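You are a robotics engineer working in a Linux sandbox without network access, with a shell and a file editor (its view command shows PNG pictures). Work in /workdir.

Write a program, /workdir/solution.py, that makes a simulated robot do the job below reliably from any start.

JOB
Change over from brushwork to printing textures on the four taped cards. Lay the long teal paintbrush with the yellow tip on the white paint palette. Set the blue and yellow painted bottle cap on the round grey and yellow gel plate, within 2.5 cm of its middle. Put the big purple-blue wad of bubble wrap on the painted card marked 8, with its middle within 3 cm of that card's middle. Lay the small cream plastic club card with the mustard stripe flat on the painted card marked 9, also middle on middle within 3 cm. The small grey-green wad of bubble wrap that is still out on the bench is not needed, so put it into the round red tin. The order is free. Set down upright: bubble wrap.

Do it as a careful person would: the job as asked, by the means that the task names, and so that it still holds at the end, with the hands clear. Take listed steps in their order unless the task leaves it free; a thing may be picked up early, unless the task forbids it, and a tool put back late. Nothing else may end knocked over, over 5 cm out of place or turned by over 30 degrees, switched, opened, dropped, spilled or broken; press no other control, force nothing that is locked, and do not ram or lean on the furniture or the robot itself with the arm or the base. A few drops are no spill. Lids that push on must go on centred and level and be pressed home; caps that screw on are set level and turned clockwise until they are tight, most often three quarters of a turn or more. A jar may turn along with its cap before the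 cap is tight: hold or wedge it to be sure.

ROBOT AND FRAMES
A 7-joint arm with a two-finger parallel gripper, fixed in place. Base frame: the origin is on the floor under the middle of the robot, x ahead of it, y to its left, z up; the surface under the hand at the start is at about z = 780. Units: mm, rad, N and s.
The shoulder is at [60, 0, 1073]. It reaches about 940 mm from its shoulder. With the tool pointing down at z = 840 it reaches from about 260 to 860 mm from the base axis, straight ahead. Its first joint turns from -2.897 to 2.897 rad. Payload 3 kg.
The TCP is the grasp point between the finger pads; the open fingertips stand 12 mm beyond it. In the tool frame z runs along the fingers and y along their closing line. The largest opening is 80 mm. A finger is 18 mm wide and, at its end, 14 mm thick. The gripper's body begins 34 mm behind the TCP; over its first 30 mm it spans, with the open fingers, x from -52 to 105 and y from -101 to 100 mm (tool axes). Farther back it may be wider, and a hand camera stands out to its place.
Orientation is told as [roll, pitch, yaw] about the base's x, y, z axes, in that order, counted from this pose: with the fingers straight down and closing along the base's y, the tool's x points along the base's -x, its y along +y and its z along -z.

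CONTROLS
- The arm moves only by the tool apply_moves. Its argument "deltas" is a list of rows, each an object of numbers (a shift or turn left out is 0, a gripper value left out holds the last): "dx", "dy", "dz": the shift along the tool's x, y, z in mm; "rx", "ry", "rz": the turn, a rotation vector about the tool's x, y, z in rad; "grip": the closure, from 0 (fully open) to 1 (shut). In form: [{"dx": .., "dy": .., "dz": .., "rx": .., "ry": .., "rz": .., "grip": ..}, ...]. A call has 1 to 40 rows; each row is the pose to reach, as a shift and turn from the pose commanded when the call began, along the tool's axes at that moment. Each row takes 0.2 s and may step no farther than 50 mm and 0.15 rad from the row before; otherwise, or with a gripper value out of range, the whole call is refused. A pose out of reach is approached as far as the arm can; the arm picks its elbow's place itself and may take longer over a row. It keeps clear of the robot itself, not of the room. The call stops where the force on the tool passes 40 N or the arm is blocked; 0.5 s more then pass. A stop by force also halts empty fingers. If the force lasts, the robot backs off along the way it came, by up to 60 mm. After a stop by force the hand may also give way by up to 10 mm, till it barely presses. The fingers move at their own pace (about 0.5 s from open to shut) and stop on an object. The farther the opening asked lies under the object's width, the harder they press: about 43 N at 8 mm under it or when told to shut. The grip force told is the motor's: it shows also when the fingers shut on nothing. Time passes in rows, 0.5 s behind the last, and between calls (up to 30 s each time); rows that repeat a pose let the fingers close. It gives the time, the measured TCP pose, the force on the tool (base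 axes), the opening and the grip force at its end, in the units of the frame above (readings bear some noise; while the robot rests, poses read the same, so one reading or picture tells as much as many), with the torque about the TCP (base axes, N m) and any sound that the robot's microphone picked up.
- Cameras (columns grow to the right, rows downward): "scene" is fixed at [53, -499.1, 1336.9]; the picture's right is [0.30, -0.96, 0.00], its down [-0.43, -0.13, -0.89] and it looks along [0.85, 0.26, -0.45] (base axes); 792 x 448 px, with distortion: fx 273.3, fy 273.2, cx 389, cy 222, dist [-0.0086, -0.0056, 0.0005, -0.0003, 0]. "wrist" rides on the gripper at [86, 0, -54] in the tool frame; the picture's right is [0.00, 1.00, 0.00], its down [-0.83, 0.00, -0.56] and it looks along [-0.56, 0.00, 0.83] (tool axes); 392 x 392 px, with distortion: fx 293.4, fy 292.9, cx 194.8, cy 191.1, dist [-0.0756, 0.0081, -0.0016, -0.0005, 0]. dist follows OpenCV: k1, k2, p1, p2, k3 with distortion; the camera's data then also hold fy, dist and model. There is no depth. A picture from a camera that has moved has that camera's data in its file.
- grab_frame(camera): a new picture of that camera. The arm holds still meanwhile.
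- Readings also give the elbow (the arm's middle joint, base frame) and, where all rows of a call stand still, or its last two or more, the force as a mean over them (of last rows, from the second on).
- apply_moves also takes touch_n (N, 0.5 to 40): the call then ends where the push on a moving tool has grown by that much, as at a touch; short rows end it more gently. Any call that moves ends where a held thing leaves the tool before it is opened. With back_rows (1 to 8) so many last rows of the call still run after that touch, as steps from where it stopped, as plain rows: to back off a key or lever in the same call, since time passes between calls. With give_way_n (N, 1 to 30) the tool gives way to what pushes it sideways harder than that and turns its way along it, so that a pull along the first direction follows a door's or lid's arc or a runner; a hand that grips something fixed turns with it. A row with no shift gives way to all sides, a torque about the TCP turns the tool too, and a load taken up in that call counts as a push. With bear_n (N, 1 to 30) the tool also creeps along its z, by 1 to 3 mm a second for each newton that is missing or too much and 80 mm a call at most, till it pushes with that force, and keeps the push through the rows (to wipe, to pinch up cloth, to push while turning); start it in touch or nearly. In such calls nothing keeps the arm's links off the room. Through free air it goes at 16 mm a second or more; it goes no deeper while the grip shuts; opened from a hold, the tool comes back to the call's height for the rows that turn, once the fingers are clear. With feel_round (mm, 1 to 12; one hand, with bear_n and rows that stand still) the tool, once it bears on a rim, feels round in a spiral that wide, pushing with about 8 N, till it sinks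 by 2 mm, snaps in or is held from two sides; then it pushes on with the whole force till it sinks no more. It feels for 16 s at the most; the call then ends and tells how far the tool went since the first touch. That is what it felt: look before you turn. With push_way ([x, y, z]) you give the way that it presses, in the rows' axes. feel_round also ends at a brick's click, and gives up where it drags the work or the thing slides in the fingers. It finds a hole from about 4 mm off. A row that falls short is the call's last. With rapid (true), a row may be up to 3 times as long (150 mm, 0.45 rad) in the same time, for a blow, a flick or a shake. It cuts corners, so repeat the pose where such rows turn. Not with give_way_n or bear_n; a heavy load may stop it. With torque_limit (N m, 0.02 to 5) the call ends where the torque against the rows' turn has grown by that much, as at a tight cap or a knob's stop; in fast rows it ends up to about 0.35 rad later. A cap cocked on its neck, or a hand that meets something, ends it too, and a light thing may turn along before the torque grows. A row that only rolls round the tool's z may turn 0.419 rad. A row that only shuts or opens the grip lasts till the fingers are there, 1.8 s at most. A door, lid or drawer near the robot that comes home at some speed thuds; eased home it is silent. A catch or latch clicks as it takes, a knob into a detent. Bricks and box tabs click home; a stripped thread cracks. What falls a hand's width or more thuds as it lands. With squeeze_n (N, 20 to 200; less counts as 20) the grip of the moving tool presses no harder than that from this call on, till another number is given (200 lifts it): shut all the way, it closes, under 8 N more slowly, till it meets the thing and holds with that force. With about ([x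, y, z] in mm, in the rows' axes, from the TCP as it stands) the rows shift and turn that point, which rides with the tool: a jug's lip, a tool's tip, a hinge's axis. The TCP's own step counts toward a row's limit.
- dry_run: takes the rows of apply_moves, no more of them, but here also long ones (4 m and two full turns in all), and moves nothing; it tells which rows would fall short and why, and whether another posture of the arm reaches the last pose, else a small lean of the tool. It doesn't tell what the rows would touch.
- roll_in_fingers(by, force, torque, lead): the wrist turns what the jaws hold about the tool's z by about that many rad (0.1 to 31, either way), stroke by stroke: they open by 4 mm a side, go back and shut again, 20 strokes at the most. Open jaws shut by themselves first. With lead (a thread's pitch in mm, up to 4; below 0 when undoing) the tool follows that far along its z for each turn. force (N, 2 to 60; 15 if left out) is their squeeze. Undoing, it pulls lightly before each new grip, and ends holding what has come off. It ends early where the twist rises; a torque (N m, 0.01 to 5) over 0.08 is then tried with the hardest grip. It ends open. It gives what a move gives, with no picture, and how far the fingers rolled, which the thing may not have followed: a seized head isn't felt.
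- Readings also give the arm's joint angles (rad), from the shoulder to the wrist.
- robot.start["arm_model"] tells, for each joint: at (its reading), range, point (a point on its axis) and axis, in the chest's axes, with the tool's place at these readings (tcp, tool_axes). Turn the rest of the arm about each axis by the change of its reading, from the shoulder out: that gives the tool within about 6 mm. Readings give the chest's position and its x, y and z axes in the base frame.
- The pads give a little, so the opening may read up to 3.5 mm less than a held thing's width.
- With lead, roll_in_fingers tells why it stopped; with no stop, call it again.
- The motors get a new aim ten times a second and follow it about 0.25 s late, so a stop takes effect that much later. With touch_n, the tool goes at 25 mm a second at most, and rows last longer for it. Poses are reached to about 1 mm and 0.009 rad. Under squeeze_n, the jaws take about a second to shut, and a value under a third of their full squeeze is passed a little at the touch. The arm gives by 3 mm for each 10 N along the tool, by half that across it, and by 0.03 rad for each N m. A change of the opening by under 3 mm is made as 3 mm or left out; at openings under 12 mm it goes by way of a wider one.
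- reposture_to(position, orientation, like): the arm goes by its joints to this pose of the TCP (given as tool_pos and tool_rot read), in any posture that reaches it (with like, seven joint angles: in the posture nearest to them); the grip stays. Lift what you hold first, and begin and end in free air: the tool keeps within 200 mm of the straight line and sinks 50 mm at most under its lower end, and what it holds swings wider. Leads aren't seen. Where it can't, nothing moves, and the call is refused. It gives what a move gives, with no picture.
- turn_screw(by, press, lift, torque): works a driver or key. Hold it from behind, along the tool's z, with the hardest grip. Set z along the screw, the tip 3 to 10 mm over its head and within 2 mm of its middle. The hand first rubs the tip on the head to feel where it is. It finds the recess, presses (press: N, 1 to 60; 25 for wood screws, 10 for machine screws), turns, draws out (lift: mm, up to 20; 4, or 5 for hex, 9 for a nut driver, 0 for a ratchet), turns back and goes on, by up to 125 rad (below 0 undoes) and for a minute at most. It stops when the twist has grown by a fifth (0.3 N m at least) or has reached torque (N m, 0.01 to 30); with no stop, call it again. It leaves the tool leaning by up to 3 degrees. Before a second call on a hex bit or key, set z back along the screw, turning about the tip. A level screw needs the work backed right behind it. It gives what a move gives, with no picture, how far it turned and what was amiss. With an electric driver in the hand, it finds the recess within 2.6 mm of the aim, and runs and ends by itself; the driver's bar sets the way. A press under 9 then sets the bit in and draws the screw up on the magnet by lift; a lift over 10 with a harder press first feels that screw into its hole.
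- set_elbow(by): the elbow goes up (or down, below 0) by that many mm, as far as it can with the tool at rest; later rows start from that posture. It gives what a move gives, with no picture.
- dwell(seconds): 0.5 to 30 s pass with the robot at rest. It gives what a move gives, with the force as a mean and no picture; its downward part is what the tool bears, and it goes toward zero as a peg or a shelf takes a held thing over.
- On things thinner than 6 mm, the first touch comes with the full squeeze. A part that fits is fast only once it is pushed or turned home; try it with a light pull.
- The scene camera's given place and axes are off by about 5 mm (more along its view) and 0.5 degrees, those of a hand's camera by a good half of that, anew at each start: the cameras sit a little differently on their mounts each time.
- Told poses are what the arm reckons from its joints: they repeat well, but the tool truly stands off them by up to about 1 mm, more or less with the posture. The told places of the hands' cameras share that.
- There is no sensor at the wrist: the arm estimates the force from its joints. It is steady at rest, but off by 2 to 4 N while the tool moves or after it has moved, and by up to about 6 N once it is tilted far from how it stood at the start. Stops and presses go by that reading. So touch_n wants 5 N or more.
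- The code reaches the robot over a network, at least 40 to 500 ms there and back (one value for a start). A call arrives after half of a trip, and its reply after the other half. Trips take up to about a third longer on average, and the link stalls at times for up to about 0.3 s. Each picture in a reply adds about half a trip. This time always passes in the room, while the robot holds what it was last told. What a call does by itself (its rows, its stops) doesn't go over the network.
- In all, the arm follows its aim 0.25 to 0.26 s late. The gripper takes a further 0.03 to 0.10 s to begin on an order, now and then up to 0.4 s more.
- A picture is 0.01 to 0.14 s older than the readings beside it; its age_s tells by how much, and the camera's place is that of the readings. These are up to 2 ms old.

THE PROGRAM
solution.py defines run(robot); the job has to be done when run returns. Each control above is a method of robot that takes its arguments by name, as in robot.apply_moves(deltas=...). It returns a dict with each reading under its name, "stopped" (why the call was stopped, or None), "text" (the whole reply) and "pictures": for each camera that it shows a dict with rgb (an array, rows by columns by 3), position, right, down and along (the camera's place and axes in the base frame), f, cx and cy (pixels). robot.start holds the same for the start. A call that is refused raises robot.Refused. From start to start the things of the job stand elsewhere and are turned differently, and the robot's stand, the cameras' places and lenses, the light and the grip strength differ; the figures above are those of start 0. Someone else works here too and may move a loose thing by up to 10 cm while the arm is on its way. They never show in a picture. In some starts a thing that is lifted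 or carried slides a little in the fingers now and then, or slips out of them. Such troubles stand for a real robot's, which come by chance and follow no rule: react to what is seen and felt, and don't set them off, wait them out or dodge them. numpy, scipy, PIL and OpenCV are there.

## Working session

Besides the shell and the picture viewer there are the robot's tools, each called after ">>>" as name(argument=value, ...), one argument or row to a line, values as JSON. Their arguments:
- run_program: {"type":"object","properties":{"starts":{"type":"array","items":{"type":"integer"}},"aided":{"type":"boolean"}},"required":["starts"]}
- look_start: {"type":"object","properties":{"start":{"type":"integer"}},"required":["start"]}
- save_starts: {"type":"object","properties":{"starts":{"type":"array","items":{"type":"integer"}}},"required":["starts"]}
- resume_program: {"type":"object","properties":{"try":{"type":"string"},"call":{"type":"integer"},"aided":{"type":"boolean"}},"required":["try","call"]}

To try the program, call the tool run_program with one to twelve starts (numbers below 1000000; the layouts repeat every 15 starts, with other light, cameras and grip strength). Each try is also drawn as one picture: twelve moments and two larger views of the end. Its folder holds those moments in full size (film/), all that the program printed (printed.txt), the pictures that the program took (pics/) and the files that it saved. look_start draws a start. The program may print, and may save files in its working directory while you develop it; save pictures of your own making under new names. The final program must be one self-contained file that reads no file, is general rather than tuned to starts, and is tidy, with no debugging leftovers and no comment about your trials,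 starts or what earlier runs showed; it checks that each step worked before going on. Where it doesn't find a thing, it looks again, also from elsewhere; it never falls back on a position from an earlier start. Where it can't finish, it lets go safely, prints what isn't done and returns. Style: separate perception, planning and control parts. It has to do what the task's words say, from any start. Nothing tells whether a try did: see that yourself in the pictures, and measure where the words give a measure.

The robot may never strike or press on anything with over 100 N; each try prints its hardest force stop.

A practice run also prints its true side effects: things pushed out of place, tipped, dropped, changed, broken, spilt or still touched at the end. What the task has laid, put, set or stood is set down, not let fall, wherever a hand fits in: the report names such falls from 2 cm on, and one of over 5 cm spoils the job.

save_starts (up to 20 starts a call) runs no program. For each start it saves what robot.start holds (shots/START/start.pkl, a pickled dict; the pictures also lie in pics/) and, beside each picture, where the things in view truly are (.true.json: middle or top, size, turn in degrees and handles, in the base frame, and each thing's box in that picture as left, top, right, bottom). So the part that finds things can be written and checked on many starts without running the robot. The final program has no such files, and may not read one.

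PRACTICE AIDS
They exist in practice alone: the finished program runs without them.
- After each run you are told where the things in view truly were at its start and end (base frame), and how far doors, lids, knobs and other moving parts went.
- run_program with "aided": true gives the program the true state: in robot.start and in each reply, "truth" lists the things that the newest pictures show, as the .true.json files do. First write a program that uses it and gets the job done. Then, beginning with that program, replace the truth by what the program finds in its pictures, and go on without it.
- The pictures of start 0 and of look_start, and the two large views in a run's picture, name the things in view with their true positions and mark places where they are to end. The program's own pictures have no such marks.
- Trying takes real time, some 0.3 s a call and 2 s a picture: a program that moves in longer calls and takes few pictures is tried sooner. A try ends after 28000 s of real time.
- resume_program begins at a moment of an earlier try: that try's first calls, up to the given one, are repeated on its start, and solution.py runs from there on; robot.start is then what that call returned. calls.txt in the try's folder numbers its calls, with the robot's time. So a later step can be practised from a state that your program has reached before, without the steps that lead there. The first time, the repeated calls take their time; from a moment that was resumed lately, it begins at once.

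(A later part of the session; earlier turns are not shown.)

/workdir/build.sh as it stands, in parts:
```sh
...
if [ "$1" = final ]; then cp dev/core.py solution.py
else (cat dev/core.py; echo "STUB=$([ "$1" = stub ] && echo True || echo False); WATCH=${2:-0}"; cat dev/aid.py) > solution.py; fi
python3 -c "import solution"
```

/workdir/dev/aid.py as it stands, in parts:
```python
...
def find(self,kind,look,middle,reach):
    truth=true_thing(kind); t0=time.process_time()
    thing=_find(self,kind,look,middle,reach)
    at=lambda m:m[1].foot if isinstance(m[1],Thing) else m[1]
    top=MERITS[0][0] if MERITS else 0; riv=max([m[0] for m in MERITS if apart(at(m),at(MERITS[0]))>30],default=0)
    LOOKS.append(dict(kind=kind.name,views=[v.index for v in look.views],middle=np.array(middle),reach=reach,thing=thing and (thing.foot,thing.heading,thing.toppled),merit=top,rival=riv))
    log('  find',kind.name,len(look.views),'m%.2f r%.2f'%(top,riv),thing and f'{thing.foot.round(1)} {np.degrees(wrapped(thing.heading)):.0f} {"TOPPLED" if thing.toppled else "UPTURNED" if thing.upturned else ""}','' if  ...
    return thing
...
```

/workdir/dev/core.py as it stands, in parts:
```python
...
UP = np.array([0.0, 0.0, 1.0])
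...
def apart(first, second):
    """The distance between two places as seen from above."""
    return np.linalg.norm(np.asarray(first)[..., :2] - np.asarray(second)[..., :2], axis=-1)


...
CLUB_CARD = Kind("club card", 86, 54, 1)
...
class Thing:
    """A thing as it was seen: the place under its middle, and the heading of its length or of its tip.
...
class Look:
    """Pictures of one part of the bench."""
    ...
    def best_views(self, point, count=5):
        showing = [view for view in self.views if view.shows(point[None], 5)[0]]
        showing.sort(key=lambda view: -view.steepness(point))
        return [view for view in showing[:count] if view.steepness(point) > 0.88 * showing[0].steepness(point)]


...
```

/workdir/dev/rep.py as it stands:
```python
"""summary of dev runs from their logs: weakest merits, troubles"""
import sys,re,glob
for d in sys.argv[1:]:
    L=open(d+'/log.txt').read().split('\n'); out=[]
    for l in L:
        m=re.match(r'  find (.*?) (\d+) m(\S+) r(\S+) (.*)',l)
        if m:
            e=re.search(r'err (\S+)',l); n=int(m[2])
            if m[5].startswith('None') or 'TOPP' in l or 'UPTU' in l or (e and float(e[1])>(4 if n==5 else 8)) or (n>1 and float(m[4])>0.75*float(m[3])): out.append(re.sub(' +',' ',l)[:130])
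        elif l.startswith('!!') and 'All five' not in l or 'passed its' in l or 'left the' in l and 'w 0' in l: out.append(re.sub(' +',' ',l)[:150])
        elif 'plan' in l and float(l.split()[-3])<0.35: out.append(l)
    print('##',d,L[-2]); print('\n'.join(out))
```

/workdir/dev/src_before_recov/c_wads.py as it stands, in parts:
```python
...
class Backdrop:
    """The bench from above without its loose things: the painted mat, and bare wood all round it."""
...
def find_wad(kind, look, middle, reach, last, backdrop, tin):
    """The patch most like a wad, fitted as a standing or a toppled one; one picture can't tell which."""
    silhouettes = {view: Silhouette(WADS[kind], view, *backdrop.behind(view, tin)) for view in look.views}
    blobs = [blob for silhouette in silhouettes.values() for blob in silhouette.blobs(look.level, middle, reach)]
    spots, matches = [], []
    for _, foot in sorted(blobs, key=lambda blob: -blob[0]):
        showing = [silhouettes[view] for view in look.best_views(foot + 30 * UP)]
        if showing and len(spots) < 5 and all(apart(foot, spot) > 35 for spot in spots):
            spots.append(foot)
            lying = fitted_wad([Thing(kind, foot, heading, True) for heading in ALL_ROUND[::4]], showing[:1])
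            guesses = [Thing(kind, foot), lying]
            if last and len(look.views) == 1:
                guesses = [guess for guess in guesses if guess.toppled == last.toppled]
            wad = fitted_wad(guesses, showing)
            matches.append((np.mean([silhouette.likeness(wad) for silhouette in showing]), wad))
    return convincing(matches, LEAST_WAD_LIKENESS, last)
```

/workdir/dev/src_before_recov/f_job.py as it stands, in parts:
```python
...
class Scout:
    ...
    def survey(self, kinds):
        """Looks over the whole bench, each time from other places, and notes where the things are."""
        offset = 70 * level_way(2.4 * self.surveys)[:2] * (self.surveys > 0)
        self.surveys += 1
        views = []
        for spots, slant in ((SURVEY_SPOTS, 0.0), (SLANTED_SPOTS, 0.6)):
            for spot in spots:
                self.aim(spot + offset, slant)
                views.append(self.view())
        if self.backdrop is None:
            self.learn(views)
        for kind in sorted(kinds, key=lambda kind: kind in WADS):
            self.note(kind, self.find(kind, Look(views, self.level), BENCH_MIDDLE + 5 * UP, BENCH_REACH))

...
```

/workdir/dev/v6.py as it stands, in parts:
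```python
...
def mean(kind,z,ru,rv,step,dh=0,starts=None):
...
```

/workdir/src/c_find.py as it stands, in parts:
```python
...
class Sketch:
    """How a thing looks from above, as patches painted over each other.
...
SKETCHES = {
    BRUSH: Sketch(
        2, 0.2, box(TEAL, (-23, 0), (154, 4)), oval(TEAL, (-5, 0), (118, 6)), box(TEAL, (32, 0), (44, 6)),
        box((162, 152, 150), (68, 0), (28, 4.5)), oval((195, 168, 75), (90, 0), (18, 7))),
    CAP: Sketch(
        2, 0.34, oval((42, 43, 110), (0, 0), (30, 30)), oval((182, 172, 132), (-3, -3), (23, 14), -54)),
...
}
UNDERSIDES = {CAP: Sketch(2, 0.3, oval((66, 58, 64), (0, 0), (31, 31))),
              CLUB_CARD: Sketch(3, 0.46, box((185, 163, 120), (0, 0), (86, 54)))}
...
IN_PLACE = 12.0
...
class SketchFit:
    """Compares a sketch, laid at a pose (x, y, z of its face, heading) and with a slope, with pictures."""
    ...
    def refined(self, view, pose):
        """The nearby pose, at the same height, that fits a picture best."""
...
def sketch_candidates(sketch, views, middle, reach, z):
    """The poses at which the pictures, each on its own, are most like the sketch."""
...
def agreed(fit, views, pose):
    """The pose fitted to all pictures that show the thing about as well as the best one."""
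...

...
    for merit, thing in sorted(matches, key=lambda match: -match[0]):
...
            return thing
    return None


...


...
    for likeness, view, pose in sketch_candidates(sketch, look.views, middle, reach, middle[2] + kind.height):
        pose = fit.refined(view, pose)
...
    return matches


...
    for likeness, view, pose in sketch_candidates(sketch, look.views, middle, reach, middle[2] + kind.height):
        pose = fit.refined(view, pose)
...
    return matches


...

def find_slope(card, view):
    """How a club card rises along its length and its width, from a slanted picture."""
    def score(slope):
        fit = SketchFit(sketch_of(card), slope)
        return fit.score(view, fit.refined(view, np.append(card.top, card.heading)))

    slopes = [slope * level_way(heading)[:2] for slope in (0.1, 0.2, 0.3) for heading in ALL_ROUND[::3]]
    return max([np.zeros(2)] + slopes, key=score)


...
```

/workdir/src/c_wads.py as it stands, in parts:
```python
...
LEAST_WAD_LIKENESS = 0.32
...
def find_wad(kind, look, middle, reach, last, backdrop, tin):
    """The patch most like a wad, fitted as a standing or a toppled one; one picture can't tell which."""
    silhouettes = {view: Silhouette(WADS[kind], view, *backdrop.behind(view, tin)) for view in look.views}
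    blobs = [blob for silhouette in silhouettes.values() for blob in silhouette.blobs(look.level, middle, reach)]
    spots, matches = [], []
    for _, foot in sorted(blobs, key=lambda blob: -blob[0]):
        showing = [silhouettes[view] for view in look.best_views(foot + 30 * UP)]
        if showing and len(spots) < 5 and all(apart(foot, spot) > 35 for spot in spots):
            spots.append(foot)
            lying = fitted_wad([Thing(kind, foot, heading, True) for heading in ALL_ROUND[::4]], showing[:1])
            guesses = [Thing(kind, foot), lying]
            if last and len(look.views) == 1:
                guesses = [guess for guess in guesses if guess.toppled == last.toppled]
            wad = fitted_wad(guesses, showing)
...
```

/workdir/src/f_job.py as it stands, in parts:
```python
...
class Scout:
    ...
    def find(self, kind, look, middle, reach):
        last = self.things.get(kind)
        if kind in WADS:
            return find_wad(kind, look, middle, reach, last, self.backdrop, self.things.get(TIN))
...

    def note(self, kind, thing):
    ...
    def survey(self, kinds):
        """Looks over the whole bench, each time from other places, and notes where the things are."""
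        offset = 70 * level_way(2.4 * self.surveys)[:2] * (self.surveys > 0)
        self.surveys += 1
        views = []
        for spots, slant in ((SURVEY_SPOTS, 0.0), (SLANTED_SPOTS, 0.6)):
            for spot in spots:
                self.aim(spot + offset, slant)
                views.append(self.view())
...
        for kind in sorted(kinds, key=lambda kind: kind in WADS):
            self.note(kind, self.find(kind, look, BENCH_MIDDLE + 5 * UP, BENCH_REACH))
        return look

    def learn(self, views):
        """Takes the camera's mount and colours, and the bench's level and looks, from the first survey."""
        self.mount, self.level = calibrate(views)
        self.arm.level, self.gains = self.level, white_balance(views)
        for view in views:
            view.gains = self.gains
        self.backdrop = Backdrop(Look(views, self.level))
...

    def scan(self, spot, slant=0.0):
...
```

View /workdir/view/m.png

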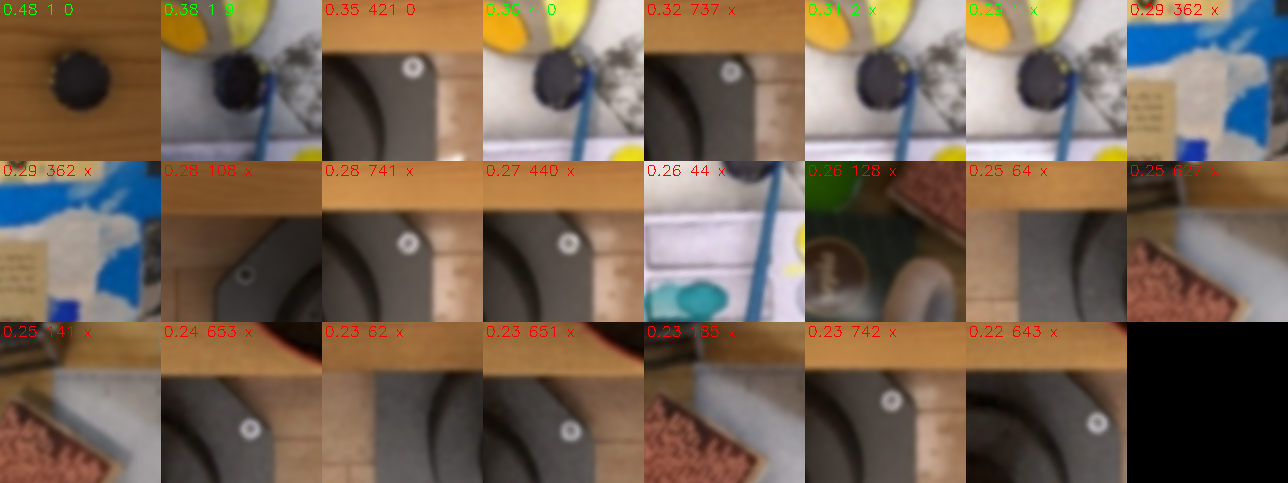

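```bash
cd /workdir && python3 - <<'E'
def sub(path, old, new, count=1):
    s=open(path).read(); assert old in s, (path, old); open(path,'w').write(s.replace(old,new,count))
F='src/c_find.py'; J='src/f_job.py'; W='src/c_wads.py'
s=open(F).read()
a=s.index('def convincing('); b=s.index('def find_slope(')
s=s[:a]+'''def convincing(matches, last):
    """The best match with a merit over 1; where and as the thing was last seen, a fainter one will do."""
    for merit, thing in sorted(matches, key=lambda match: -match[0]):
        as_before = last and apart(thing.foot, last.foot) < IN_PLACE and thing.upturned == last.upturned
        if merit > (0.3 if as_before else 1):
            return thing
    return None


def sketch_of(thing):
    return (UNDERSIDES if thing.upturned else SKETCHES)[thing.kind]


def face_matches(kind, look, middle, reach):
    """Matches of a kind's sketch, each in one picture, with their merits."""
    sketch, matches = SKETCHES[kind], []
    fit = SketchFit(sketch)
    for likeness, view, pose in sketch_candidates(sketch, look.views, middle, reach, middle[2] + kind.height):
        pose = fit.refined(view, pose)
        merit = likeness * fit.score(view, pose) / sketch.least_merit
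        matches.append((merit, Thing(kind, pose[:3] - kind.height * UP, pose[3])))
    return matches


def underside_matches(kind, look, middle, reach, backdrop):
    """Matches of a plain underside: these must be new on the bench, and show in several pictures."""
    sketch, matches = UNDERSIDES[kind], []
    fit = SketchFit(sketch)
    for likeness, view, pose in sketch_candidates(sketch, look.views, middle, reach, middle[2] + kind.height):
        pose = fit.refined(view, pose)
        earlier = backdrop.look.best_views(pose[:3])
        olds = sketch_candidates(sketch, earlier, pose, 12, pose[2]) if earlier else []
        if pose[0] > backdrop.edge - 10 and all(old < 0.7 * likeness for old, *_ in olds):
            score = np.median([fit.score(other, pose) for other in look.best_views(pose[:3]) or [view]])
            thing = Thing(kind, pose[:3] - kind.height * UP, pose[3], upturned=True)
            matches.append((likeness * score / sketch.least_merit, thing))
    return matches


def find_flat(kind, look, middle, reach, last, backdrop):
    """The best match of a kind's face or underside, fitted to all pictures that agree."""
    matches = face_matches(kind, look, middle, reach)
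    if kind in UNDERSIDES and look is not backdrop.look and all(merit < 1.4 for merit, _ in matches):
        matches += underside_matches(kind, look, middle, reach, backdrop)
    thing = convincing(matches, last)
    if thing is None:
        return None
    views = look.best_views(thing.top) or look.views
    pose = agreed(SketchFit(sketch_of(thing)), views, np.append(thing.top, thing.heading))
    foot = pose[:3] - kind.height * UP
    if foot[2] < look.level + 7 and kind is not CLUB_CARD:
        foot[2] = look.level
    return replace(thing, foot=foot, heading=pose[3])


'''+s[b:]
s=s.replace('SketchFit((UNDERSIDES if card.upturned else SKETCHES)[CLUB_CARD], slope)','SketchFit(sketch_of(card), slope)').replace('CAP: Sketch(2, 0.32,','CAP: Sketch(2, 0.3,')
open(F,'w').write(s)
sub(W,'''            matches.append((np.mean([silhouette.likeness(wad) for silhouette in showing]), wad))
    return convincing(matches, LEAST_WAD_LIKENESS, last)''','''            matches.append((np.mean([silhouette.likeness(wad) for silhouette in showing]) / LEAST_WAD_LIKENESS, wad))
    return convincing(matches, last)''')
sub(J,'''        thing = find_flat(kind, look, middle, reach, last)
        if thing is None and kind in UNDERSIDES:
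            return find_flat(kind, look, middle, reach, last, self.backdrop.look)
        return thing
''','''        return find_flat(kind, look, middle, reach, last, self.backdrop)
''')
sub(J,'''        if self.backdrop is None:
            self.learn(views)
        look = Look(views, self.level)
''','''        look = Look(views, self.level) if self.backdrop else self.learn(views)
''')
sub(J,'''        self.backdrop = Backdrop(Look(views, self.level))
''','''        self.backdrop = Backdrop(Look(views, self.level))
        return self.backdrop.look
''')
sub('dev/aid.py','''{"TOPPLED" if thing.toppled else ""}''','''{"TOPPLED" if thing.toppled else "UPTURNED" if thing.upturned else ""}''')
sub('dev/rep.py',"'TOPP' in l","'TOPP' in l or 'UPTU' in l")
E
./build.sh dev 0 && echo ok
```

```text
ok
```

>>> run_program(
  starts=[39,55,60,61,62,64],
  aided=true,
)

```text
start 39: the program ran to its end; ended at 781 s after 336 calls; force stops 0; side effects: none; picture: runs/032_start39/film.png
truly, at the start (base frame, mm): round paintbrush middle [732.0, 42.0, 787.0], turned 75.0 degrees; paint palette middle [725.0, 196.0, 788.0], turned -89.0 degrees; large painted bottle cap middle [377.0, 206.0, 784.0], turned 141.0 degrees; round gel plate middle [874.0, 215.0, 784.0], turned -90.0 degrees; blue bubble wrap wad middle [577.0, 127.0, 823.0], turned -165.0 degrees; number 8 card top [875.0, 43.0, 782.0], turned -90.0 degrees; green bubble wrap wad middle [495.0, 148.0, 817.0], turned 105.0 degrees; red scrap tin middle [405.0, -256.0, 819.0], turned 7.0 degrees; plastic club card middle [430.0, 87.0, 797.0], turned -90.0 degrees; number 9 card top [778.0, -112.0, 782.0], turned -90.0 degrees
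truly, at the end (base frame, mm): round paintbrush middle [725.0, 198.0, 798.0], turned -179.0 degrees; paint palette middle [725.0, 197.0, 788.0], turned -89.0 degrees; large painted bottle cap middle [873.0, 215.0, 791.0], turned 5.0 degrees; round gel plate middle [874.0, 216.0, 784.0], turned -90.0 degrees; blue bubble wrap wad middle [876.0, 41.0, 825.0], turned -178.0 degrees; number 8 card top [875.0, 43.0, 782.0], turned -90.0 degrees; green bubble wrap wad middle [392.0, -274.0, 821.0], turned 170.0 degrees; red scrap tin middle [405.0, -256.0, 819.0], turned 7.0 degrees; plastic club card middle [774.0, -109.0, 783.0], turned 90.0 degrees; number 9 card top [778.0, -112.0, 782.0], turned -90.0 degrees; water mister pump middle [886.0, -259.0, 915.0], slid to -0.0 (shut 0.0, open 6.0); water mister middle [885.0, -259.0, 842.0], turned 110.0 degrees; centre tape strip middle [826.0, -38.0, 782.0], turned -90.0 degrees; painted card sheet middle [821.0, -44.0, 782.0], turned -90.0 degrees; middle tape strip middle [849.0, -34.0, 782.0], turned -90.0 degrees; right tape strip middle [840.0, -183.0, 782.0], turned -90.0 degrees
truly, parts that move: pliers handle turns from 0 (shut) to 40 (open) degrees: 4.4 at the start, 4.4 to 4.4 on the way, 4.4 at the end; punch button slides from 0 (shut) to 4 (open) mm: -0 at the start, -0 to -0 on the way, -0 at the end; date stamp handle slides from 0 (shut) to 12 (open) mm: -0 at the start, -0 to -0 on the way, -0 at the end; water mister pump slides from 0 (shut) to 6 (open) mm: -0 at the start, -0 to -0 on the way, -0 at the end
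All five things were seen in their places.

start 55: the program ran to its end; ended at 726 s after 432 calls; force stops 0; side effects: none; picture: runs/032_start55/film.png
truly, at the start (base frame, mm): round paintbrush middle [732.0, 42.0, 787.0], turned 75.0 degrees; paint palette middle [725.0, 197.0, 788.0], turned -89.0 degrees; large painted bottle cap middle [332.0, 199.0, 784.0], turned -145.0 degrees; round gel plate middle [874.0, 215.0, 784.0], turned -90.0 degrees; blue bubble wrap wad middle [530.0, -121.0, 823.0], turned 171.0 degrees; number 8 card top [875.0, 43.0, 782.0], turned -90.0 degrees; green bubble wrap wad middle [423.0, 231.0, 817.0], turned -95.0 degrees; red scrap tin middle [362.0, -204.0, 819.0], turned -132.0 degrees; plastic club card middle [430.0, 87.0, 797.0], turned -90.0 degrees; number 9 card top [778.0, -112.0, 782.0], turned -90.0 degrees
truly, at the end (base frame, mm): round paintbrush middle [725.0, 198.0, 798.0], turned -179.0 degrees; paint palette middle [725.0, 196.0, 788.0], turned -89.0 degrees; large painted bottle cap middle [875.0, 218.0, 791.0], turned 92.0 degrees; round gel plate middle [874.0, 215.0, 784.0], turned -90.0 degrees; blue bubble wrap wad middle [880.0, 49.0, 825.0], turned 10.0 degrees; number 8 card top [875.0, 43.0, 782.0], turned -90.0 degrees; green bubble wrap wad middle [353.0, -182.0, 821.0], turned -175.0 degrees; red scrap tin middle [362.0, -204.0, 819.0], turned -132.0 degrees; plastic club card middle [780.0, -107.0, 783.0], turned 90.0 degrees; number 9 card top [778.0, -112.0, 782.0], turned -90.0 degrees; water mister pump middle [886.0, -259.0, 915.0], slid to -0.0 (shut 0.0, open 6.0); water mister middle [886.0, -259.0, 842.0], turned 110.0 degrees; centre tape strip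 middle [826.0, -38.0, 782.0], turned -90.0 degrees; painted card sheet middle [821.0, -44.0, 782.0], turned -90.0 degrees; middle tape strip middle [849.0, -34.0, 782.0], turned -90.0 degrees; right tape strip middle [840.0, -184.0, 782.0], turned -90.0 degrees
truly, parts that move: pliers handle turns from 0 (shut) to 40 (open) degrees: 4.4 at the start, 4.4 to 4.4 on the way, 4.4 at the end; punch button slides from 0 (shut) to 4 (open) mm: -0 at the start, -0 to -0 on the way, -0 at the end; water mister pump slides from 0 (shut) to 6 (open) mm: -0 at the start, -0 to -0 on the way, -0 at the end; date stamp handle slides from 0 (shut) to 12 (open) mm: -0 at the start, -0 to -0 on the way, -0 at the end
purple-blue wad: the fingers did not close on it
club card: the fingers did not come down on it
All five things were seen in their places.

start 60: the program ran to its end; ended at 645 s after 367 calls; force stops 0; side effects: none; picture: runs/032_start60/film.png
truly, at the start (base frame, mm): round paintbrush middle [682.0, 92.0, 787.0], turned 75.0 degrees; paint palette middle [675.0, 246.0, 788.0], turned -89.0 degrees; large painted bottle cap middle [449.0, 432.0, 784.0], turned -19.0 degrees; round gel plate middle [824.0, 265.0, 784.0], turned -90.0 degrees; blue bubble wrap wad middle [470.0, 161.0, 823.0], turned -89.0 degrees; number 8 card top [825.0, 93.0, 782.0], turned -90.0 degrees; green bubble wrap wad middle [413.0, 322.0, 817.0], turned 20.0 degrees; red scrap tin middle [416.0, -172.0, 819.0], turned -18.0 degrees; plastic club card middle [380.0, 137.0, 797.0], turned -90.0 degrees; number 9 card top [728.0, -62.0, 782.0], turned -90.0 degrees; purple stencil middle [470.0, -175.0, 845.0], turned -1.0 degrees; grey bubble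 wrap wad middle [425.0, -131.0, 821.0], turned -12.0 degrees; teal pliers middle [471.0, 67.0, 784.0], turned -105.0 degrees; pliers handle middle [487.0, 82.0, 784.0], turned to 4.4 degrees (shut 0.0, open 40.0); bottom tape strip middle [688.0, 13.0, 783.0], turned -90.0 degrees; water mister pump middle [836.0, -209.0, 915.0], slid to -0.0 (shut 0.0, open 6.0)
truly, at the end (base frame, mm): round paintbrush middle [677.0, 246.0, 798.0], turned 1.0 degrees; paint palette middle [675.0, 246.0, 788.0], turned -89.0 degrees; large painted bottle cap middle [824.0, 263.0, 791.0], turned 120.0 degrees; round gel plate middle [824.0, 265.0, 784.0], turned -90.0 degrees; blue bubble wrap wad middle [826.0, 94.0, 825.0], turned -88.0 degrees; number 8 card top [825.0, 93.0, 782.0], turned -90.0 degrees; green bubble wrap wad middle [409.0, -186.0, 821.0], turned 32.0 degrees; red scrap tin middle [416.0, -172.0, 819.0], turned -18.0 degrees; plastic club card middle [727.0, -67.0, 783.0], turned 90.0 degrees; number 9 card top [728.0, -62.0, 782.0], turned -90.0 degrees; water mister pump middle [836.0, -209.0, 915.0], slid to -0.0 (shut 0.0, open 6.0); water mister middle [836.0, -209.0, 842.0], turned 110.0 degrees; right tape strip middle [790.0, -134.0, 782.0], turned -90.0 degrees; blue paper offcut middle [781.0, -237.0, 782.0], its own corners [[724.0, -205.0, 782.0], [723.0, -273.0, 782.0], [836.0, -273.0, 782.0], [831.0, -181.0, 782.0]], 100% lying open; short flat brush middle [771.0, -254.0, 785.0], turned -158.0 degrees; wooden spool middle [894.0, -218.0, 799.0], turned 25.0 degrees
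truly, parts that move: pliers handle turns from 0 (shut) to 40 (open) degrees: 4.4 at the start, 4.4 to 4.4 on the way, 4.4 at the end; water mister pump slides from 0 (shut) to 6 (open) mm: -0 at the start, -0 to -0 on the way, -0 at the end; punch button slides from 0 (shut) to 4 (open) mm: -0 at the start, -0 to -0 on the way, -0 at the end; date stamp handle slides from 0 (shut) to 12 (open) mm: -0 at the start, -0 to -0 on the way, -0 at the end; brayer roller turns from 0 (shut) to 360 (open) degrees: -0.1 at the start, -0.1 to -0.1 on the way, -0.1 at the end
bottle cap: it slipped out of the fingers
All five things were seen in their places.

start 61: the program ran to its end; ended at 617 s after 370 calls; force stops 1, the hardest at 40 N; side effects: none; picture: runs/032_start61/film.png
truly, at the start (base frame, mm): round paintbrush middle [632.0, 92.0, 787.0], turned 75.0 degrees; paint palette middle [625.0, 246.0, 788.0], turned -89.0 degrees; large painted bottle cap middle [242.0, 239.0, 784.0], turned 38.0 degrees; round gel plate middle [774.0, 265.0, 784.0], turned -90.0 degrees; blue bubble wrap wad middle [365.0, 288.0, 823.0], turned 137.0 degrees; number 8 card top [775.0, 93.0, 782.0], turned -90.0 degrees; green bubble wrap wad middle [324.0, 482.0, 817.0], turned -35.0 degrees; red scrap tin middle [387.0, -238.0, 819.0], turned -121.0 degrees; plastic club card middle [330.0, 137.0, 797.0], turned -90.0 degrees; number 9 card top [678.0, -62.0, 782.0], turned -90.0 degrees; black marker middle [503.0, 302.0, 788.0], turned -137.0 degrees; ochre paint tube cap middle [563.0, 360.0, 799.0], turned 118.0 degrees; pliers handle middle [437.0, 82.0, 784.0], turned to 4.4 degrees (shut 0.0, open 40.0); teal pliers middle [421.0, 67.0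, 784.0], turned -105.0 degrees; ochre paint tube middle [607.0, 384.0, 791.0], turned 118.0 degrees; white paper scrap middle [554.0, 404.0, 780.0], its own corners [[520.0, 408.0, 780.0], [528.0, 344.0, 780.0], [583.0, 420.0, 780.0], [583.0, 447.0, 780.0]], 100% lying open
truly, at the end (base frame, mm): round paintbrush middle [627.0, 246.0, 798.0], turned 1.0 degrees; paint palette middle [625.0, 246.0, 788.0], turned -89.0 degrees; large painted bottle cap middle [774.0, 264.0, 791.0], turned 114.0 degrees; round gel plate middle [774.0, 265.0, 784.0], turned -90.0 degrees; blue bubble wrap wad middle [771.0, 98.0, 825.0], turned 170.0 degrees; number 8 card top [775.0, 93.0, 782.0], turned -90.0 degrees; green bubble wrap wad middle [378.0, -217.0, 821.0], turned -146.0 degrees; red scrap tin middle [387.0, -238.0, 819.0], turned -121.0 degrees; plastic club card middle [677.0, -62.0, 783.0], turned 90.0 degrees; number 9 card top [678.0, -62.0, 782.0], turned -90.0 degrees; water mister pump middle [786.0, -209.0, 915.0], slid to -0.0 (shut 0.0, open 6.0); water mister middle [786.0, -209.0, 842.0], turned 110.0 degrees; right tape strip middle [740.0, -134.0, 782.0], turned -90.0 degrees; wooden spool middle [844.0, -218.0, 799.0], turned 25.0 degrees; blue paper offcut middle [731.0, -237.0, 782.0], its own corners [[674.0, -205.0, 782.0], [673.0, -273.0, 782.0], [786.0, -273.0, 782.0], [781.0, -181.0, 782.0]], 100% lying open; short flat brush middle [721.0, -254.0, 785.0], turned -158.0 degrees
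truly, parts that move: pliers handle turns from 0 (shut) to 40 (open) degrees: 4.4 at the start, 4.4 to 4.4 on the way, 4.4 at the end; punch button slides from 0 (shut) to 4 (open) mm: -0 at the start, -0 to -0 on the way, -0 at the end; front art card turns from 0 (shut) to -138 (open) degrees: 0 at the start, 0 to 0 on the way, 0 at the end; water mister pump slides from 0 (shut) to 6 (open) mm: -0 at the start, -0 to -0 on the way, -0 at the end; brayer roller turns from 0 (shut) to 360 (open) degrees: -0.1 at the start, -0.1 to -0.1 on the way, -0.1 at the end; date stamp handle slides from 0 (shut) to 12 (open) mm: -0 at the start, -0 to -0 on the way, -0 at the end
purple-blue wad: the purple-blue wad is no longer seen where it stood
All five things were seen in their places.

start 62: the program ran to its end; ended at 710 s after 371 calls; force stops 0; side effects: none; picture: runs/032_start62/film.png
truly, at the start (base frame, mm): round paintbrush middle [632.0, 242.0, 787.0], turned 75.0 degrees; paint palette middle [625.0, 397.0, 788.0], turned -89.0 degrees; large painted bottle cap middle [258.0, 220.0, 784.0], turned -160.0 degrees; round gel plate middle [774.0, 415.0, 784.0], turned -90.0 degrees; blue bubble wrap wad middle [382.0, 167.0, 823.0], turned -3.0 degrees; number 8 card top [775.0, 243.0, 782.0], turned -90.0 degrees; green bubble wrap wad middle [208.0, 596.0, 817.0], turned -168.0 degrees; red scrap tin middle [341.0, -103.0, 819.0], turned 178.0 degrees; plastic club card middle [330.0, 287.0, 797.0], turned -90.0 degrees; number 9 card top [678.0, 88.0, 782.0], turned -90.0 degrees; teal pliers middle [421.0, 220.0, 784.0], turned -104.0 degrees; pliers handle middle [436.0, 237.0, 784.0], turned to 6.9 degrees (shut 0.0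, open 40.0); purple stencil middle [288.0, -115.0, 845.0], turned -166.0 degrees; bottom tape strip middle [638.0, 163.0, 783.0], turned -90.0 degrees; grey bubble wrap wad middle [344.0, -145.0, 821.0], turned -177.0 degrees; water mister pump middle [786.0, -59.0, 915.0], slid to -0.0 (shut 0.0, open 6.0)
truly, at the end (base frame, mm): round paintbrush middle [626.0, 397.0, 798.0], turned -179.0 degrees; paint palette middle [625.0, 397.0, 788.0], turned -89.0 degrees; large painted bottle cap middle [775.0, 414.0, 791.0], turned -49.0 degrees; round gel plate middle [774.0, 416.0, 784.0], turned -90.0 degrees; blue bubble wrap wad middle [776.0, 241.0, 825.0], turned -3.0 degrees; number 8 card top [775.0, 243.0, 782.0], turned -90.0 degrees; green bubble wrap wad middle [361.0, -88.0, 821.0], turned 99.0 degrees; red scrap tin middle [341.0, -103.0, 819.0], turned 178.0 degrees; plastic club card middle [679.0, 85.0, 783.0], turned 90.0 degrees; number 9 card top [678.0, 88.0, 782.0], turned -90.0 degrees; water mister pump middle [786.0, -59.0, 915.0], slid to -0.0 (shut 0.0, open 6.0); water mister middle [786.0, -59.0, 842.0], turned 110.0 degrees; right tape strip middle [740.0, 16.0, 782.0], turned -90.0 degrees; wooden spool middle [844.0, -68.0, 799.0], turned 25.0 degrees; blue paper offcut middle [731.0, -86.0, 782.0], its own corners [[674.0, -55.0, 782.0], [673.0, -123.0, 782.0], [786.0, -123.0, 782.0], [781.0, -30.0, 782.0]], 100% lying open; front art card middle [951.0, -22.0, 846.0], turned to 0.0 degrees (shut 0.0, open -138.0)
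truly, parts that move: pliers handle turns from 0 (shut) to 40 (open) degrees: 6.9 at the start, 6.9 to 6.9 on the way, 6.9 at the end; water mister pump slides from 0 (shut) to 6 (open) mm: -0 at the start, -0 to -0 on the way, -0 at the end; punch button slides from 0 (shut) to 4 (open) mm: -0 at the start, -0 to -0 on the way, -0 at the end; front art card turns from 0 (shut) to -138 (open) degrees: 0 at the start, 0 to 0 on the way, 0 at the end; date stamp handle slides from 0 (shut) to 12 (open) mm: -0 at the start, -0 to -0 on the way, -0 at the end; brayer roller turns from 0 (shut) to 360 (open) degrees: -0.1 at the start, -0.1 to -0.1 on the way, -0.1 at the end
purple-blue wad: the purple-blue wad is no longer seen where it stood
All five things were seen in their places.

start 64: the program ran to its end; ended at 941 s after 536 calls; force stops 0; side effects: none; picture: runs/032_start64/film.png
truly, at the start (base frame, mm): round paintbrush middle [682.0, 192.0, 787.0], turned 75.0 degrees; paint palette middle [675.0, 347.0, 788.0], turned -89.0 degrees; large painted bottle cap middle [315.0, 234.0, 784.0], turned -174.0 degrees; round gel plate middle [824.0, 365.0, 784.0], turned -90.0 degrees; blue bubble wrap wad middle [531.0, 230.0, 823.0], turned 175.0 degrees; number 8 card top [825.0, 193.0, 782.0], turned -90.0 degrees; green bubble wrap wad middle [337.0, 448.0, 817.0], turned 85.0 degrees; red scrap tin middle [327.0, 67.0, 819.0], turned -144.0 degrees; plastic club card middle [380.0, 237.0, 797.0], turned -90.0 degrees; number 9 card top [728.0, 38.0, 782.0], turned -90.0 degrees; purple stencil middle [292.0, 25.0, 845.0], turned -128.0 degrees; grey bubble wrap wad middle [355.0, 35.0, 821.0], turned -139.0 degrees;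 teal pliers middle [471.0, 167.0, 784.0], turned -105.0 degrees; pliers handle middle [487.0, 182.0, 784.0], turned to 4.4 degrees (shut 0.0, open 40.0); bottom tape strip middle [688.0, 113.0, 783.0], turned -90.0 degrees
truly, at the end (base frame, mm): round paintbrush middle [674.0, 348.0, 798.0], turned 13.0 degrees; paint palette middle [675.0, 347.0, 788.0], turned -89.0 degrees; large painted bottle cap middle [816.0, 363.0, 791.0], turned 47.0 degrees; round gel plate middle [824.0, 366.0, 784.0], turned -90.0 degrees; blue bubble wrap wad middle [839.0, 191.0, 825.0], turned 177.0 degrees; number 8 card top [825.0, 193.0, 782.0], turned -90.0 degrees; green bubble wrap wad middle [326.0, 79.0, 821.0], turned -62.0 degrees; red scrap tin middle [327.0, 67.0, 819.0], turned -144.0 degrees; plastic club card middle [729.0, 35.0, 783.0], turned 90.0 degrees; number 9 card top [728.0, 38.0, 782.0], turned -90.0 degrees; water mister pump middle [836.0, -109.0, 915.0], slid to -0.0 (shut 0.0, open 6.0); water mister middle [836.0, -109.0, 842.0], turned 110.0 degrees; right tape strip middle [790.0, -34.0, 782.0], turned -90.0 degrees; centre tape strip middle [776.0, 112.0, 782.0], turned -90.0 degrees; painted card sheet middle [771.0, 106.0, 782.0], turned -90.0 degrees; bottom tape strip middle [688.0, 113.0, 782.0], turned -90.0 degrees
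truly, parts that move: pliers handle turns from 0 (shut) to 40 (open) degrees: 4.4 at the start, 4.4 to 4.4 on the way, 4.4 at the end; punch button slides from 0 (shut) to 4 (open) mm: -0 at the start, -0 to -0 on the way, -0 at the end; water mister pump slides from 0 (shut) to 6 (open) mm: -0 at the start, -0 to -0 on the way, -0 at the end; date stamp handle slides from 0 (shut) to 12 (open) mm: -0 at the start, -0 to -0 on the way, -0 at the end
grey-green wad: a move was refused: it found no way there; nothing moved
grey-green wad: a move was refused: it found no way there; nothing moved
grey-green wad: a move was refused: it found no way there; nothing moved
purple-blue wad: the fingers came down on it
All five things were seen in their places.
```

```bash
cd /workdir && python3 dev/rep.py runs/032_* | cut -c1-260
```

```text
## runs/032_start39 end cpu 222
  plan [ 392. -275.  836.] [ 0. -8. 60.] safety 0.16 cost 0.16
  plan [731.  43. 795.] [   0.   -8. -105.] safety 0.10 cost 0.04
## runs/032_start55 end cpu 269
  plan [ 353. -183.  835.] [  0.  -8. -70.] safety 0.07 cost 0.07
 find purple-blue wad 1 m1.45 r0.00 [ 529.1 -117. 779.3] 0 true [ 519. -136. 780.] 173 err 21.5 t2.1
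!! purple-blue wad: the fingers did not close on it
!! club card: the fingers did not come down on it
 find paintbrush 5 m2.10 r1.95 [726.7 199.2 793.7] -179 true [725. 198. 794.] -179 err 2.1 t6.3
## runs/032_start60 end cpu 238
  plan [ 410. -183.  837.] [  0.   0. -30.] safety 0.28 cost 0.56
204 apply [447.9, 429.1, 1005.3] [-0. 0.14 -0. ] F [0.4, -0.8, 0.9] w 0.0 16.1 stopped in row 7: the held thing left the tool; the commande ['heard: t
!! bottle cap: it slipped out of the fingers
## runs/032_start61 end cpu 245
  plan [ 377. -217.  837.] [  0.   0. -60.] safety 0.26 cost 0.00
!! purple-blue wad: the purple-blue wad is no longer seen where it stood
236 apply [242.4, 238.2, 793.4] [-0. 0.14 0.87] F [-1.1, 1.9, 1.2] w 44.8 0.1 {'touch_n': 6.0} stopped in row 16: the force on the tool passed its lim
## runs/032_start62 end cpu 247
  plan [361. -87. 836.] [   0.    0. -140.] safety 0.16 cost 0.11
!! purple-blue wad: the purple-blue wad is no longer seen where it stood
## runs/032_start64 end cpu 337
  plan [320.  76. 838.] [   0.  -16. -110.] safety 0.12 cost 0.50
!! REFUSED reposture_to it found no way there; nothing moved [ 320. 76. 1032.] [-0.41 -1.02 0.78 2.8 0.4 1.34 1.83] from [337.7, 444.9, 1031.8] [0.99,
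!! REFUSED reposture_to it found no way there; nothing moved [ 320. 76. 1032.] [-0.41 -1.02 0.78 2.8 0.4 1.34 1.83] from [503.2, -191.9, 1080.3] [-0.4
!! grey-green wad: a move was refused: it found no way there; nothing moved
  plan [321.  76. 838.] [   0.  -16. -110.] safety 0.19 cost 0.60
!! REFUSED reposture_to it found no way there; nothing moved [ 321. 76. 1032.] [-0.41 -1.02 0.78 2.8 0.4 1.34 1.83] from [337.2, 445.9, 1031.2] [0.85,
!! REFUSED reposture_to it found no way there; nothing moved [ 321. 76. 1032.] [-0.41 -1.02 0.78 2.8 0.4 1.34 1.83] from [503.1, -191.9, 1080.6] [-0.3
!! grey-green wad: a move was refused: it found no way there; nothing moved
  plan [331.  89. 838.] [   0.  -16. -100.] safety 0.14 cost 0.29
!! REFUSED reposture_to it found no way there; nothing moved [ 331. 89. 1032.] [-0.24 -0.89 0.67 2.8 0.26 1.23 1.84] from [337.5, 442.8, 1031.4] [0.68
!! REFUSED reposture_to it found no way there; nothing moved [ 331. 89. 1032.] [-0.24 -0.89 0.67 2.8 0.26 1.23 1.84] from [529.0, -113.8, 1080.7] [-0.
!! grey-green wad: a move was refused: it found no way there; nothing moved
  plan [682. 192. 796.] [ 0.  0. 75.] safety 0.10 cost 0.00
 find purple-blue wad 1 m1.63 r0.00 [528.9 230.7 781.6] 0 true [531. 243. 780.] 175 err 12.5 t1.8
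!! purple-blue wad: the fingers came down on it
  plan [381. 278. 802.] [  28.    0. -180.] safety 0.24 cost 0.00
  plan [322.  76. 838.] [   0.  -16. -130.] safety 0.02 cost 0.46
 find grey-green wad 5 m1.64 r1.26 [325.2 79.3 781.6] 0 true [326. 79. 784.] -62 err 0.8 t4.4
```

```bash
cd /workdir && grep -v "^[0-9]* repos" runs/032_start55/log.txt | cut -c1-170 | awk '/== purple/{c++} c==1' | head -30; echo ......; grep -v "^[0-9]* repos" runs/032_start55/log.txt | cut -c1-170 | grep -A22 "== club" | head -44; echo; grep -B6 -A6 "^236 " runs/032_start61/log.txt | cut -c1-260
```

```text
== purple-blue wad cpu 124
  find card marked 8 5 m2.18 r0.56 [876.4  44.7 779.3] -90  true [875.  43. 782.] -90 err 2.2 t2.5
  find purple-blue wad 5 m2.01 r0.37 [ 530.9 -119.2  779.3] 0  true [ 530. -121.  780.] 171 err 2.0 t6.9
  options 155 489
  plan [ 531. -119.  832.] [ 0. -8. 70.] safety 1.00 cost 0.07
  plan [876.  45. 832.] [ 0. -8.  0.] safety 1.00 cost 0.07
      * blue[526.0, -126.0, 823.0] y171.0 t0 was [530.0, -121.0, 823.0]
147 apply [530.0, -119.4, 917.2] [ 0.   -0.14  1.22] F [-1.6, -1.1, 1.7] w 79.9 0.0   
      * blue[519.0, -136.0, 823.0] y173.0 t0 was [526.0, -126.0, 823.0]
  find purple-blue wad 1 m1.45 r0.00 [ 529.1 -117.   779.3] 0  true [ 519. -136.  780.] 173 err 21.5 t2.1
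      * blue[489.0, -176.0, 823.0] y178.0 t0 was [519.0, -136.0, 823.0]
149 apply [529.9, -119.3, 917.3] [ 0.   -0.14  1.22] F [-1.7, -1.1, 1.8] w 79.9 0.1   
150 apply [531.2, -119.2, 832.7] [ 0.   -0.14  1.22] F [0.2, 1.3, 2.2] w 79.9 0.1 {'touch_n': 6}  
151 apply [531.2, -119.1, 832.6] [ 0.   -0.14  1.23] F [0.2, 1.6, 1.7] w 0.0 15.3 {'squeeze_n': 20}  
152 apply [531.1, -119.1, 832.6] [ 0.   -0.14  1.23] F [0.2, 1.6, 1.7] w 0.0 14.9 {'squeeze_n': 20}  
153 apply [531.2, -119.1, 832.6] [ 0.   -0.14  1.23] F [0.1, 1.6, 1.7] w 79.8 0.1   
154 apply [531.1, -119.1, 832.6] [ 0.   -0.14  1.23] F [0.2, 1.6, 1.7] w 79.8 0.0   
!! purple-blue wad: the fingers did not close on it
......
== club card cpu 197
  find card marked 9 5 m2.08 r-4.25 [ 779.8 -110.3  779.3] -90  true [ 778. -112.  782.] -90 err 2.5 t3.5
  find club card 5 m1.87 r-2.30 [431.4  88.2 786.4] -90  true [430.  87. 796.] -90 err 1.9 t2.4
318 apply [431.9, 88.0, 885.2] [ 0.  0. -0.] F [0.7, 1.1, 1.5] w 79.7 0.0   
319 apply [431.3, 88.2, 884.5] [ 0. -0. -0.] F [0.3, 0.7, 1.4] w 15.5 0.0   
320 apply [432.6, 88.4, 810.3] [ 0. -0. -0.] F [0.2, -0.4, 1.9] w 15.5 0.0 {'touch_n': 8.0} stopped in row 16: the force on the tool changed by as much  
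!! club card: the fingers did not come down on it
== club card cpu 222
  find card marked 9 5 m1.93 r0.25 [ 779.4 -109.5  779.3] -90  true [ 778. -112.  782.] -90 err 2.9 t3.4
  find club card 5 m2.26 r-2.36 [431.7  88.1 795.8] -90  true [430.  87. 796.] -90 err 2.0 t2.7
  support -14.0
  options 3 33
  plan [431. 130. 803.] [  28.    0. -180.] safety 1.00 cost 0.00
  plan [ 779. -128.  842.] [40.  0.  0.] safety 1.00 cost 0.00
348 apply [431.6, 130.7, 887.9] [ 0.49  0.   -3.13] F [-1.5, -0.6, 3.8] w 79.9 0.0   
  find club card 1 m0.84 r-3.87 [428.9  86.5 795.8] -90  true [430.  87. 796.] -90 err 1.2 t2.1
350 apply [431.5, 130.3, 887.9] [ 0.49  0.   -3.13] F [-1.6, -0.6, 3.8] w 23.9 0.0   
351 apply [431.7, 130.6, 810.7] [ 0.49  0.   -3.13] F [0.1, 0.7, 3.7] w 23.9 0.1 {'touch_n': 7}  
352 apply [431.0, 129.9, 803.7] [ 0.48 -0.   -3.14] F [-0.6, 1.4, 4.1] w 23.9 0.1 {'touch_n': 5} stopped in row 11: the force on the tool changed by as much  
353 apply [430.9, 122.6, 803.8] [ 0.48 -0.   -3.14] F [1.0, 2.6, 1.4] w 23.9 0.1   
      * plastic[431.0, 85.0, 797.0] y-90.0 t4 was [430.0, 87.0, 797.0]
354 apply [431.8, 122.6, 805.8] [ 0.5   0.   -3.14] F [-0.4, 1.1, 7.2] w 15.3 19.4 {'squeeze_n': 20}  
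      * plastic[430.0, 61.0, 822.0] y-90.0 t62 was [431.0, 85.0, 797.0]
355 apply [431.7, 82.2, 862.6] [ 0.48 -0.01 -3.14] F [0.2, 0.2, 1.9] w 0.3 34.7   
      * plastic[431.0, 61.0, 819.0] y-90.0 t62 was [430.0, 61.0, 822.0]
356 apply [431.5, 82.4, 859.6] [ 0.48 -0.01 -3.14] F [0.5, -1.0, 4.0] w 0.3 35.3   
      * plastic[430.0, 63.0, 817.0] y-90.0 t59 was [431.0, 61.0, 819.0]
357 apply [431.5, 82.4, 859.7] [ 0.48 -0.01 -3.14] F [0.5, -1.0, 4.0] w 12.3 0.1   
      * plastic[430.0, 60.0, 818.0] y-89.0 t62 was [430.0, 63.0, 817.0]
358 apply [431.8, 72.4, 854.5] [ 0.48 -0.01 -3.14] F [-0.9, 1.4, 4.8] w 12.3 0.0   

  plan [242. 238. 796.] [-0.  8. 50.] safety 0.68 cost 0.04
  plan [774. 265. 801.] [  0.   8. 130.] safety 0.95 cost 0.04
232 apply [242.1, 238.3, 880.6] [-0.    0.14  0.88] F [1.1, 1.5, 0.6] w 80.0 0.1   
  find bottle cap 1 m1.26 r-14.04 [241.6 237.8 780.7] 41  true [242. 239. 780.] 38 err 1.3 t0.5
234 apply [242.1, 238.3, 880.5] [-0.    0.14  0.88] F [0.3, 1.8, 0.7] w 44.5 0.0   
235 apply [242.5, 238.8, 803.3] [-0.    0.14  0.87] F [0.1, 1.5, 1.2] w 44.5 0.2 {'touch_n': 8.0}  
236 apply [242.4, 238.2, 793.4] [-0.    0.14  0.87] F [-1.1, 1.9, 1.2] w 44.8 0.1 {'touch_n': 6.0} stopped in row 16: the force on the tool passed its limit at 
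237 apply [242.4, 238.3, 795.5] [-0.    0.14  0.87] F [0.2, 1.7, 0.5] w 44.5 0.1   
238 apply [242.4, 238.3, 795.5] [-0.    0.14  0.87] F [0.3, 1.7, 0.5] w 29.4 22.8 {'squeeze_n': 25}  
      * large[244.0, 238.0, 844.0] y37.0 t0 was [243.0, 238.0, 785.0]
239 apply [243.7, 238.2, 855.0] [-0.    0.14  0.87] F [0.5, 0.6, -0.5] w 29.4 23.3   
      * large[243.0, 237.0, 1020.0] y37.0 t0 was [244.0, 238.0, 844.0]
      * large[774.0, 264.0, 1019.0] y117.0 t0 was [243.0, 237.0, 1020.0]
```

```bash
cd /workdir && grep "REFUSED" runs/032_start64/log.txt | head -2; cut -c1-170 runs/032_start64/log.txt | awk '/== grey/{c++} c==4' | head -40; echo ...; cut -c1-170 runs/032_start64/log.txt | awk '/== purple/{c++} c==1' | head -20
```

```text
!! REFUSED reposture_to it found no way there; nothing moved [ 320.   76. 1032.] [-0.41 -1.02  0.78  2.8   0.4   1.34  1.83] from [337.7, 444.9, 1031.8] [0.99, -0.08, 0.079, 2.309, -0.333, 0.805, 1.292]
!! REFUSED reposture_to it found no way there; nothing moved [ 320.   76. 1032.] [-0.41 -1.02  0.78  2.8   0.4   1.34  1.83] from [503.2, -191.9, 1080.3] [-0.4, -0.202, -0.007, 2.274, -0.005, 1.065, 1.838]
== grey-green wad cpu 287
  find red tin 5 m4.65 r-6.29 [328.4  65.8 781.6] 0  true [327.  67. 780.] -144 err 1.8 t4.3
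  find grey-green wad 5 m2.04 r0.10 [329.5 444.9 781.6] 0  true [328. 446. 780.] 54 err 1.9 t5.3
  options 116 14
  plan [330. 445. 834.] [  0. -16.   0.] safety 1.00 cost 0.14
  plan [322.  76. 838.] [   0.  -16. -130.] safety 0.02 cost 0.46
452 apply [329.6, 444.8, 919.2] [ 0.   -0.28  0.  ] F [-0.6, 2.0, 0.1] w 80.1 0.0   
  find grey-green wad 1 m1.85 r0.00 [324.7 444.6 781.6] 0  true [328. 446. 780.] 54 err 3.6 t1.2
454 apply [329.8, 444.9, 918.8] [ 0.   -0.28  0.  ] F [-0.8, 1.9, 0.1] w 62.9 0.1   
455 apply [329.3, 445.4, 833.6] [ 0.   -0.28  0.  ] F [-1.0, 2.2, 1.8] w 62.9 0.1 {'touch_n': 6}  
      * green[325.0, 447.0, 817.0] y67.0 t2 was [328.0, 446.0, 817.0]
456 apply [329.1, 444.7, 834.4] [ 0.   -0.28  0.  ] F [0.2, 0.5, 4.3] w 20.0 15.2 {'squeeze_n': 20}  
457 apply [329.1, 445.0, 834.4] [ 0.   -0.28  0.  ] F [-0.1, 1.1, 4.4] w 19.0 14.7 {'squeeze_n': 20}  
458 apply [329.0, 445.0, 834.4] [ 0.   -0.28  0.  ] F [-0.1, 1.2, 4.4] w 19.0 14.8 {'squeeze_n': 20}  
      * green[325.0, 447.0, 877.0] y67.0 t2 was [325.0, 447.0, 817.0]
459 apply [329.6, 445.1, 893.9] [-0.   -0.28  0.  ] F [-0.7, 1.2, -1.7] w 19.0 15.3   
      * green[325.0, 446.0, 1015.0] y67.0 t2 was [325.0, 447.0, 877.0]
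      * green[326.0, 79.0, 1015.0] y-63.0 t2 was [325.0, 446.0, 1015.0]
      * green[326.0, 79.0, 906.0] y-64.0 t2 was [326.0, 79.0, 1015.0]
463 apply [322.0, 76.3, 922.4] [ 0.   -0.28 -2.28] F [-1.0, -0.1, 1.2] w 19.0 14.3   
      * green[326.0, 78.0, 829.0] y-63.0 t2 was [326.0, 79.0, 906.0]
464 apply [322.7, 75.8, 845.4] [ 0.   -0.28 -2.27] F [-0.1, 0.5, 1.3] w 18.7 14.4 {'touch_n': 7}  
      * green[326.0, 78.0, 822.0] y-63.0 t3 was [326.0, 78.0, 829.0]
465 apply [322.7, 75.9, 838.4] [ 0.   -0.27 -2.27] F [-1.0, 1.5, 1.7] w 18.7 14.5 {'touch_n': 5} stopped in row 11: the force on the tool changed by as much  
      * green[326.0, 79.0, 821.0] y-62.0 t0 was [326.0, 78.0, 822.0]
      * grey[358.0, 32.0, 821.0] y-146.0 t0 was [355.0, 35.0, 821.0]
466 apply [322.8, 75.9, 838.4] [-0.01 -0.28 -2.27] F [-1.1, 1.3, 1.7] w 45.8 0.0   
467 apply [322.1, 75.9, 908.4] [-0.01 -0.28 -2.27] F [-0.8, 1.1, -0.1] w 45.8 0.1   
468 apply [322.1, 76.1, 908.1] [-0.01 -0.28 -2.27] F [-0.9, 1.1, -0.1] w 45.8 0.0   
  find grey-green wad 5 m1.64 r1.22 [324.9  79.5 781.6] 0  true [326.  79. 784.] -62 err 1.2 t4.3
  find red tin 5 m4.93 r-1.95 [329.2  66.4 781.6] 0  true [327.  67. 780.] -144 err 2.3 t3.5
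  find grey-green wad 5 m1.64 r1.26 [325.2  79.3 781.6] 0  true [326.  79. 784.] -62 err 0.8 t4.4
  find paintbrush 5 m2.15 r-3.21 [676.  347.5 788.7] 13  true [674. 348. 794.] 13 err 2.0 t6.7
  find purple-blue wad 5 m1.30 r0.38 [838.4 190.9 781.6] 0  true [839. 191. 782.] 177 err 0.6 t3.9
  find bottle cap 5 m1.74 r0.63 [817.3 362.8 781.6] 47  true [816. 363. 787.] 47 err 1.3 t1.6
  find club card 5 m2.07 r-15.90 [729.2  35.3 778.1] 90  true [729.  35. 782.] 90 err 0.3 t2.0
!! All five things were seen in their places.
end cpu 337
...
== purple-blue wad cpu 161
  find card marked 8 5 m2.33 r0.54 [823.8 192.9 781.6] -90  true [825. 193. 782.] -90 err 1.2 t3.1
  find purple-blue wad 5 m2.02 r0.28 [529.4 229.3 781.6] 0  true [531. 230. 780.] 175 err 1.8 t5.4
  options 163 1201
  plan [529. 229. 835.] [0. 0. 0.] safety 1.00 cost 0.00
  plan [824. 193. 835.] [0. 0. 0.] safety 1.00 cost 0.00
214 apply [529.7, 229.9, 919.2] [-0.  0. -0.] F [0.5, 2.3, 1.0] w 79.8 0.0   
      * blue[531.0, 243.0, 823.0] y175.0 t0 was [531.0, 230.0, 823.0]
  find purple-blue wad 1 m1.63 r0.00 [528.9 230.7 781.6] 0  true [531. 243. 780.] 175 err 12.5 t1.8
      * blue[532.0, 306.0, 823.0] y175.0 t0 was [531.0, 243.0, 823.0]
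216 apply [529.6, 229.8, 919.6] [-0.  0.  0.] F [0.4, 2.4, 0.9] w 79.8 0.0   
217 apply [529.3, 229.7, 851.5] [0. 0. 0.] F [-0.1, 2.2, 0.9] w 79.8 0.0 {'touch_n': 6} stopped in row 16: the force on the tool changed by as much  
218 apply [529.3, 229.7, 851.7] [-0.  0.  0.] F [-0.1, 2.1, 1.0] w 79.8 0.0   
!! purple-blue wad: the fingers came down on it
```

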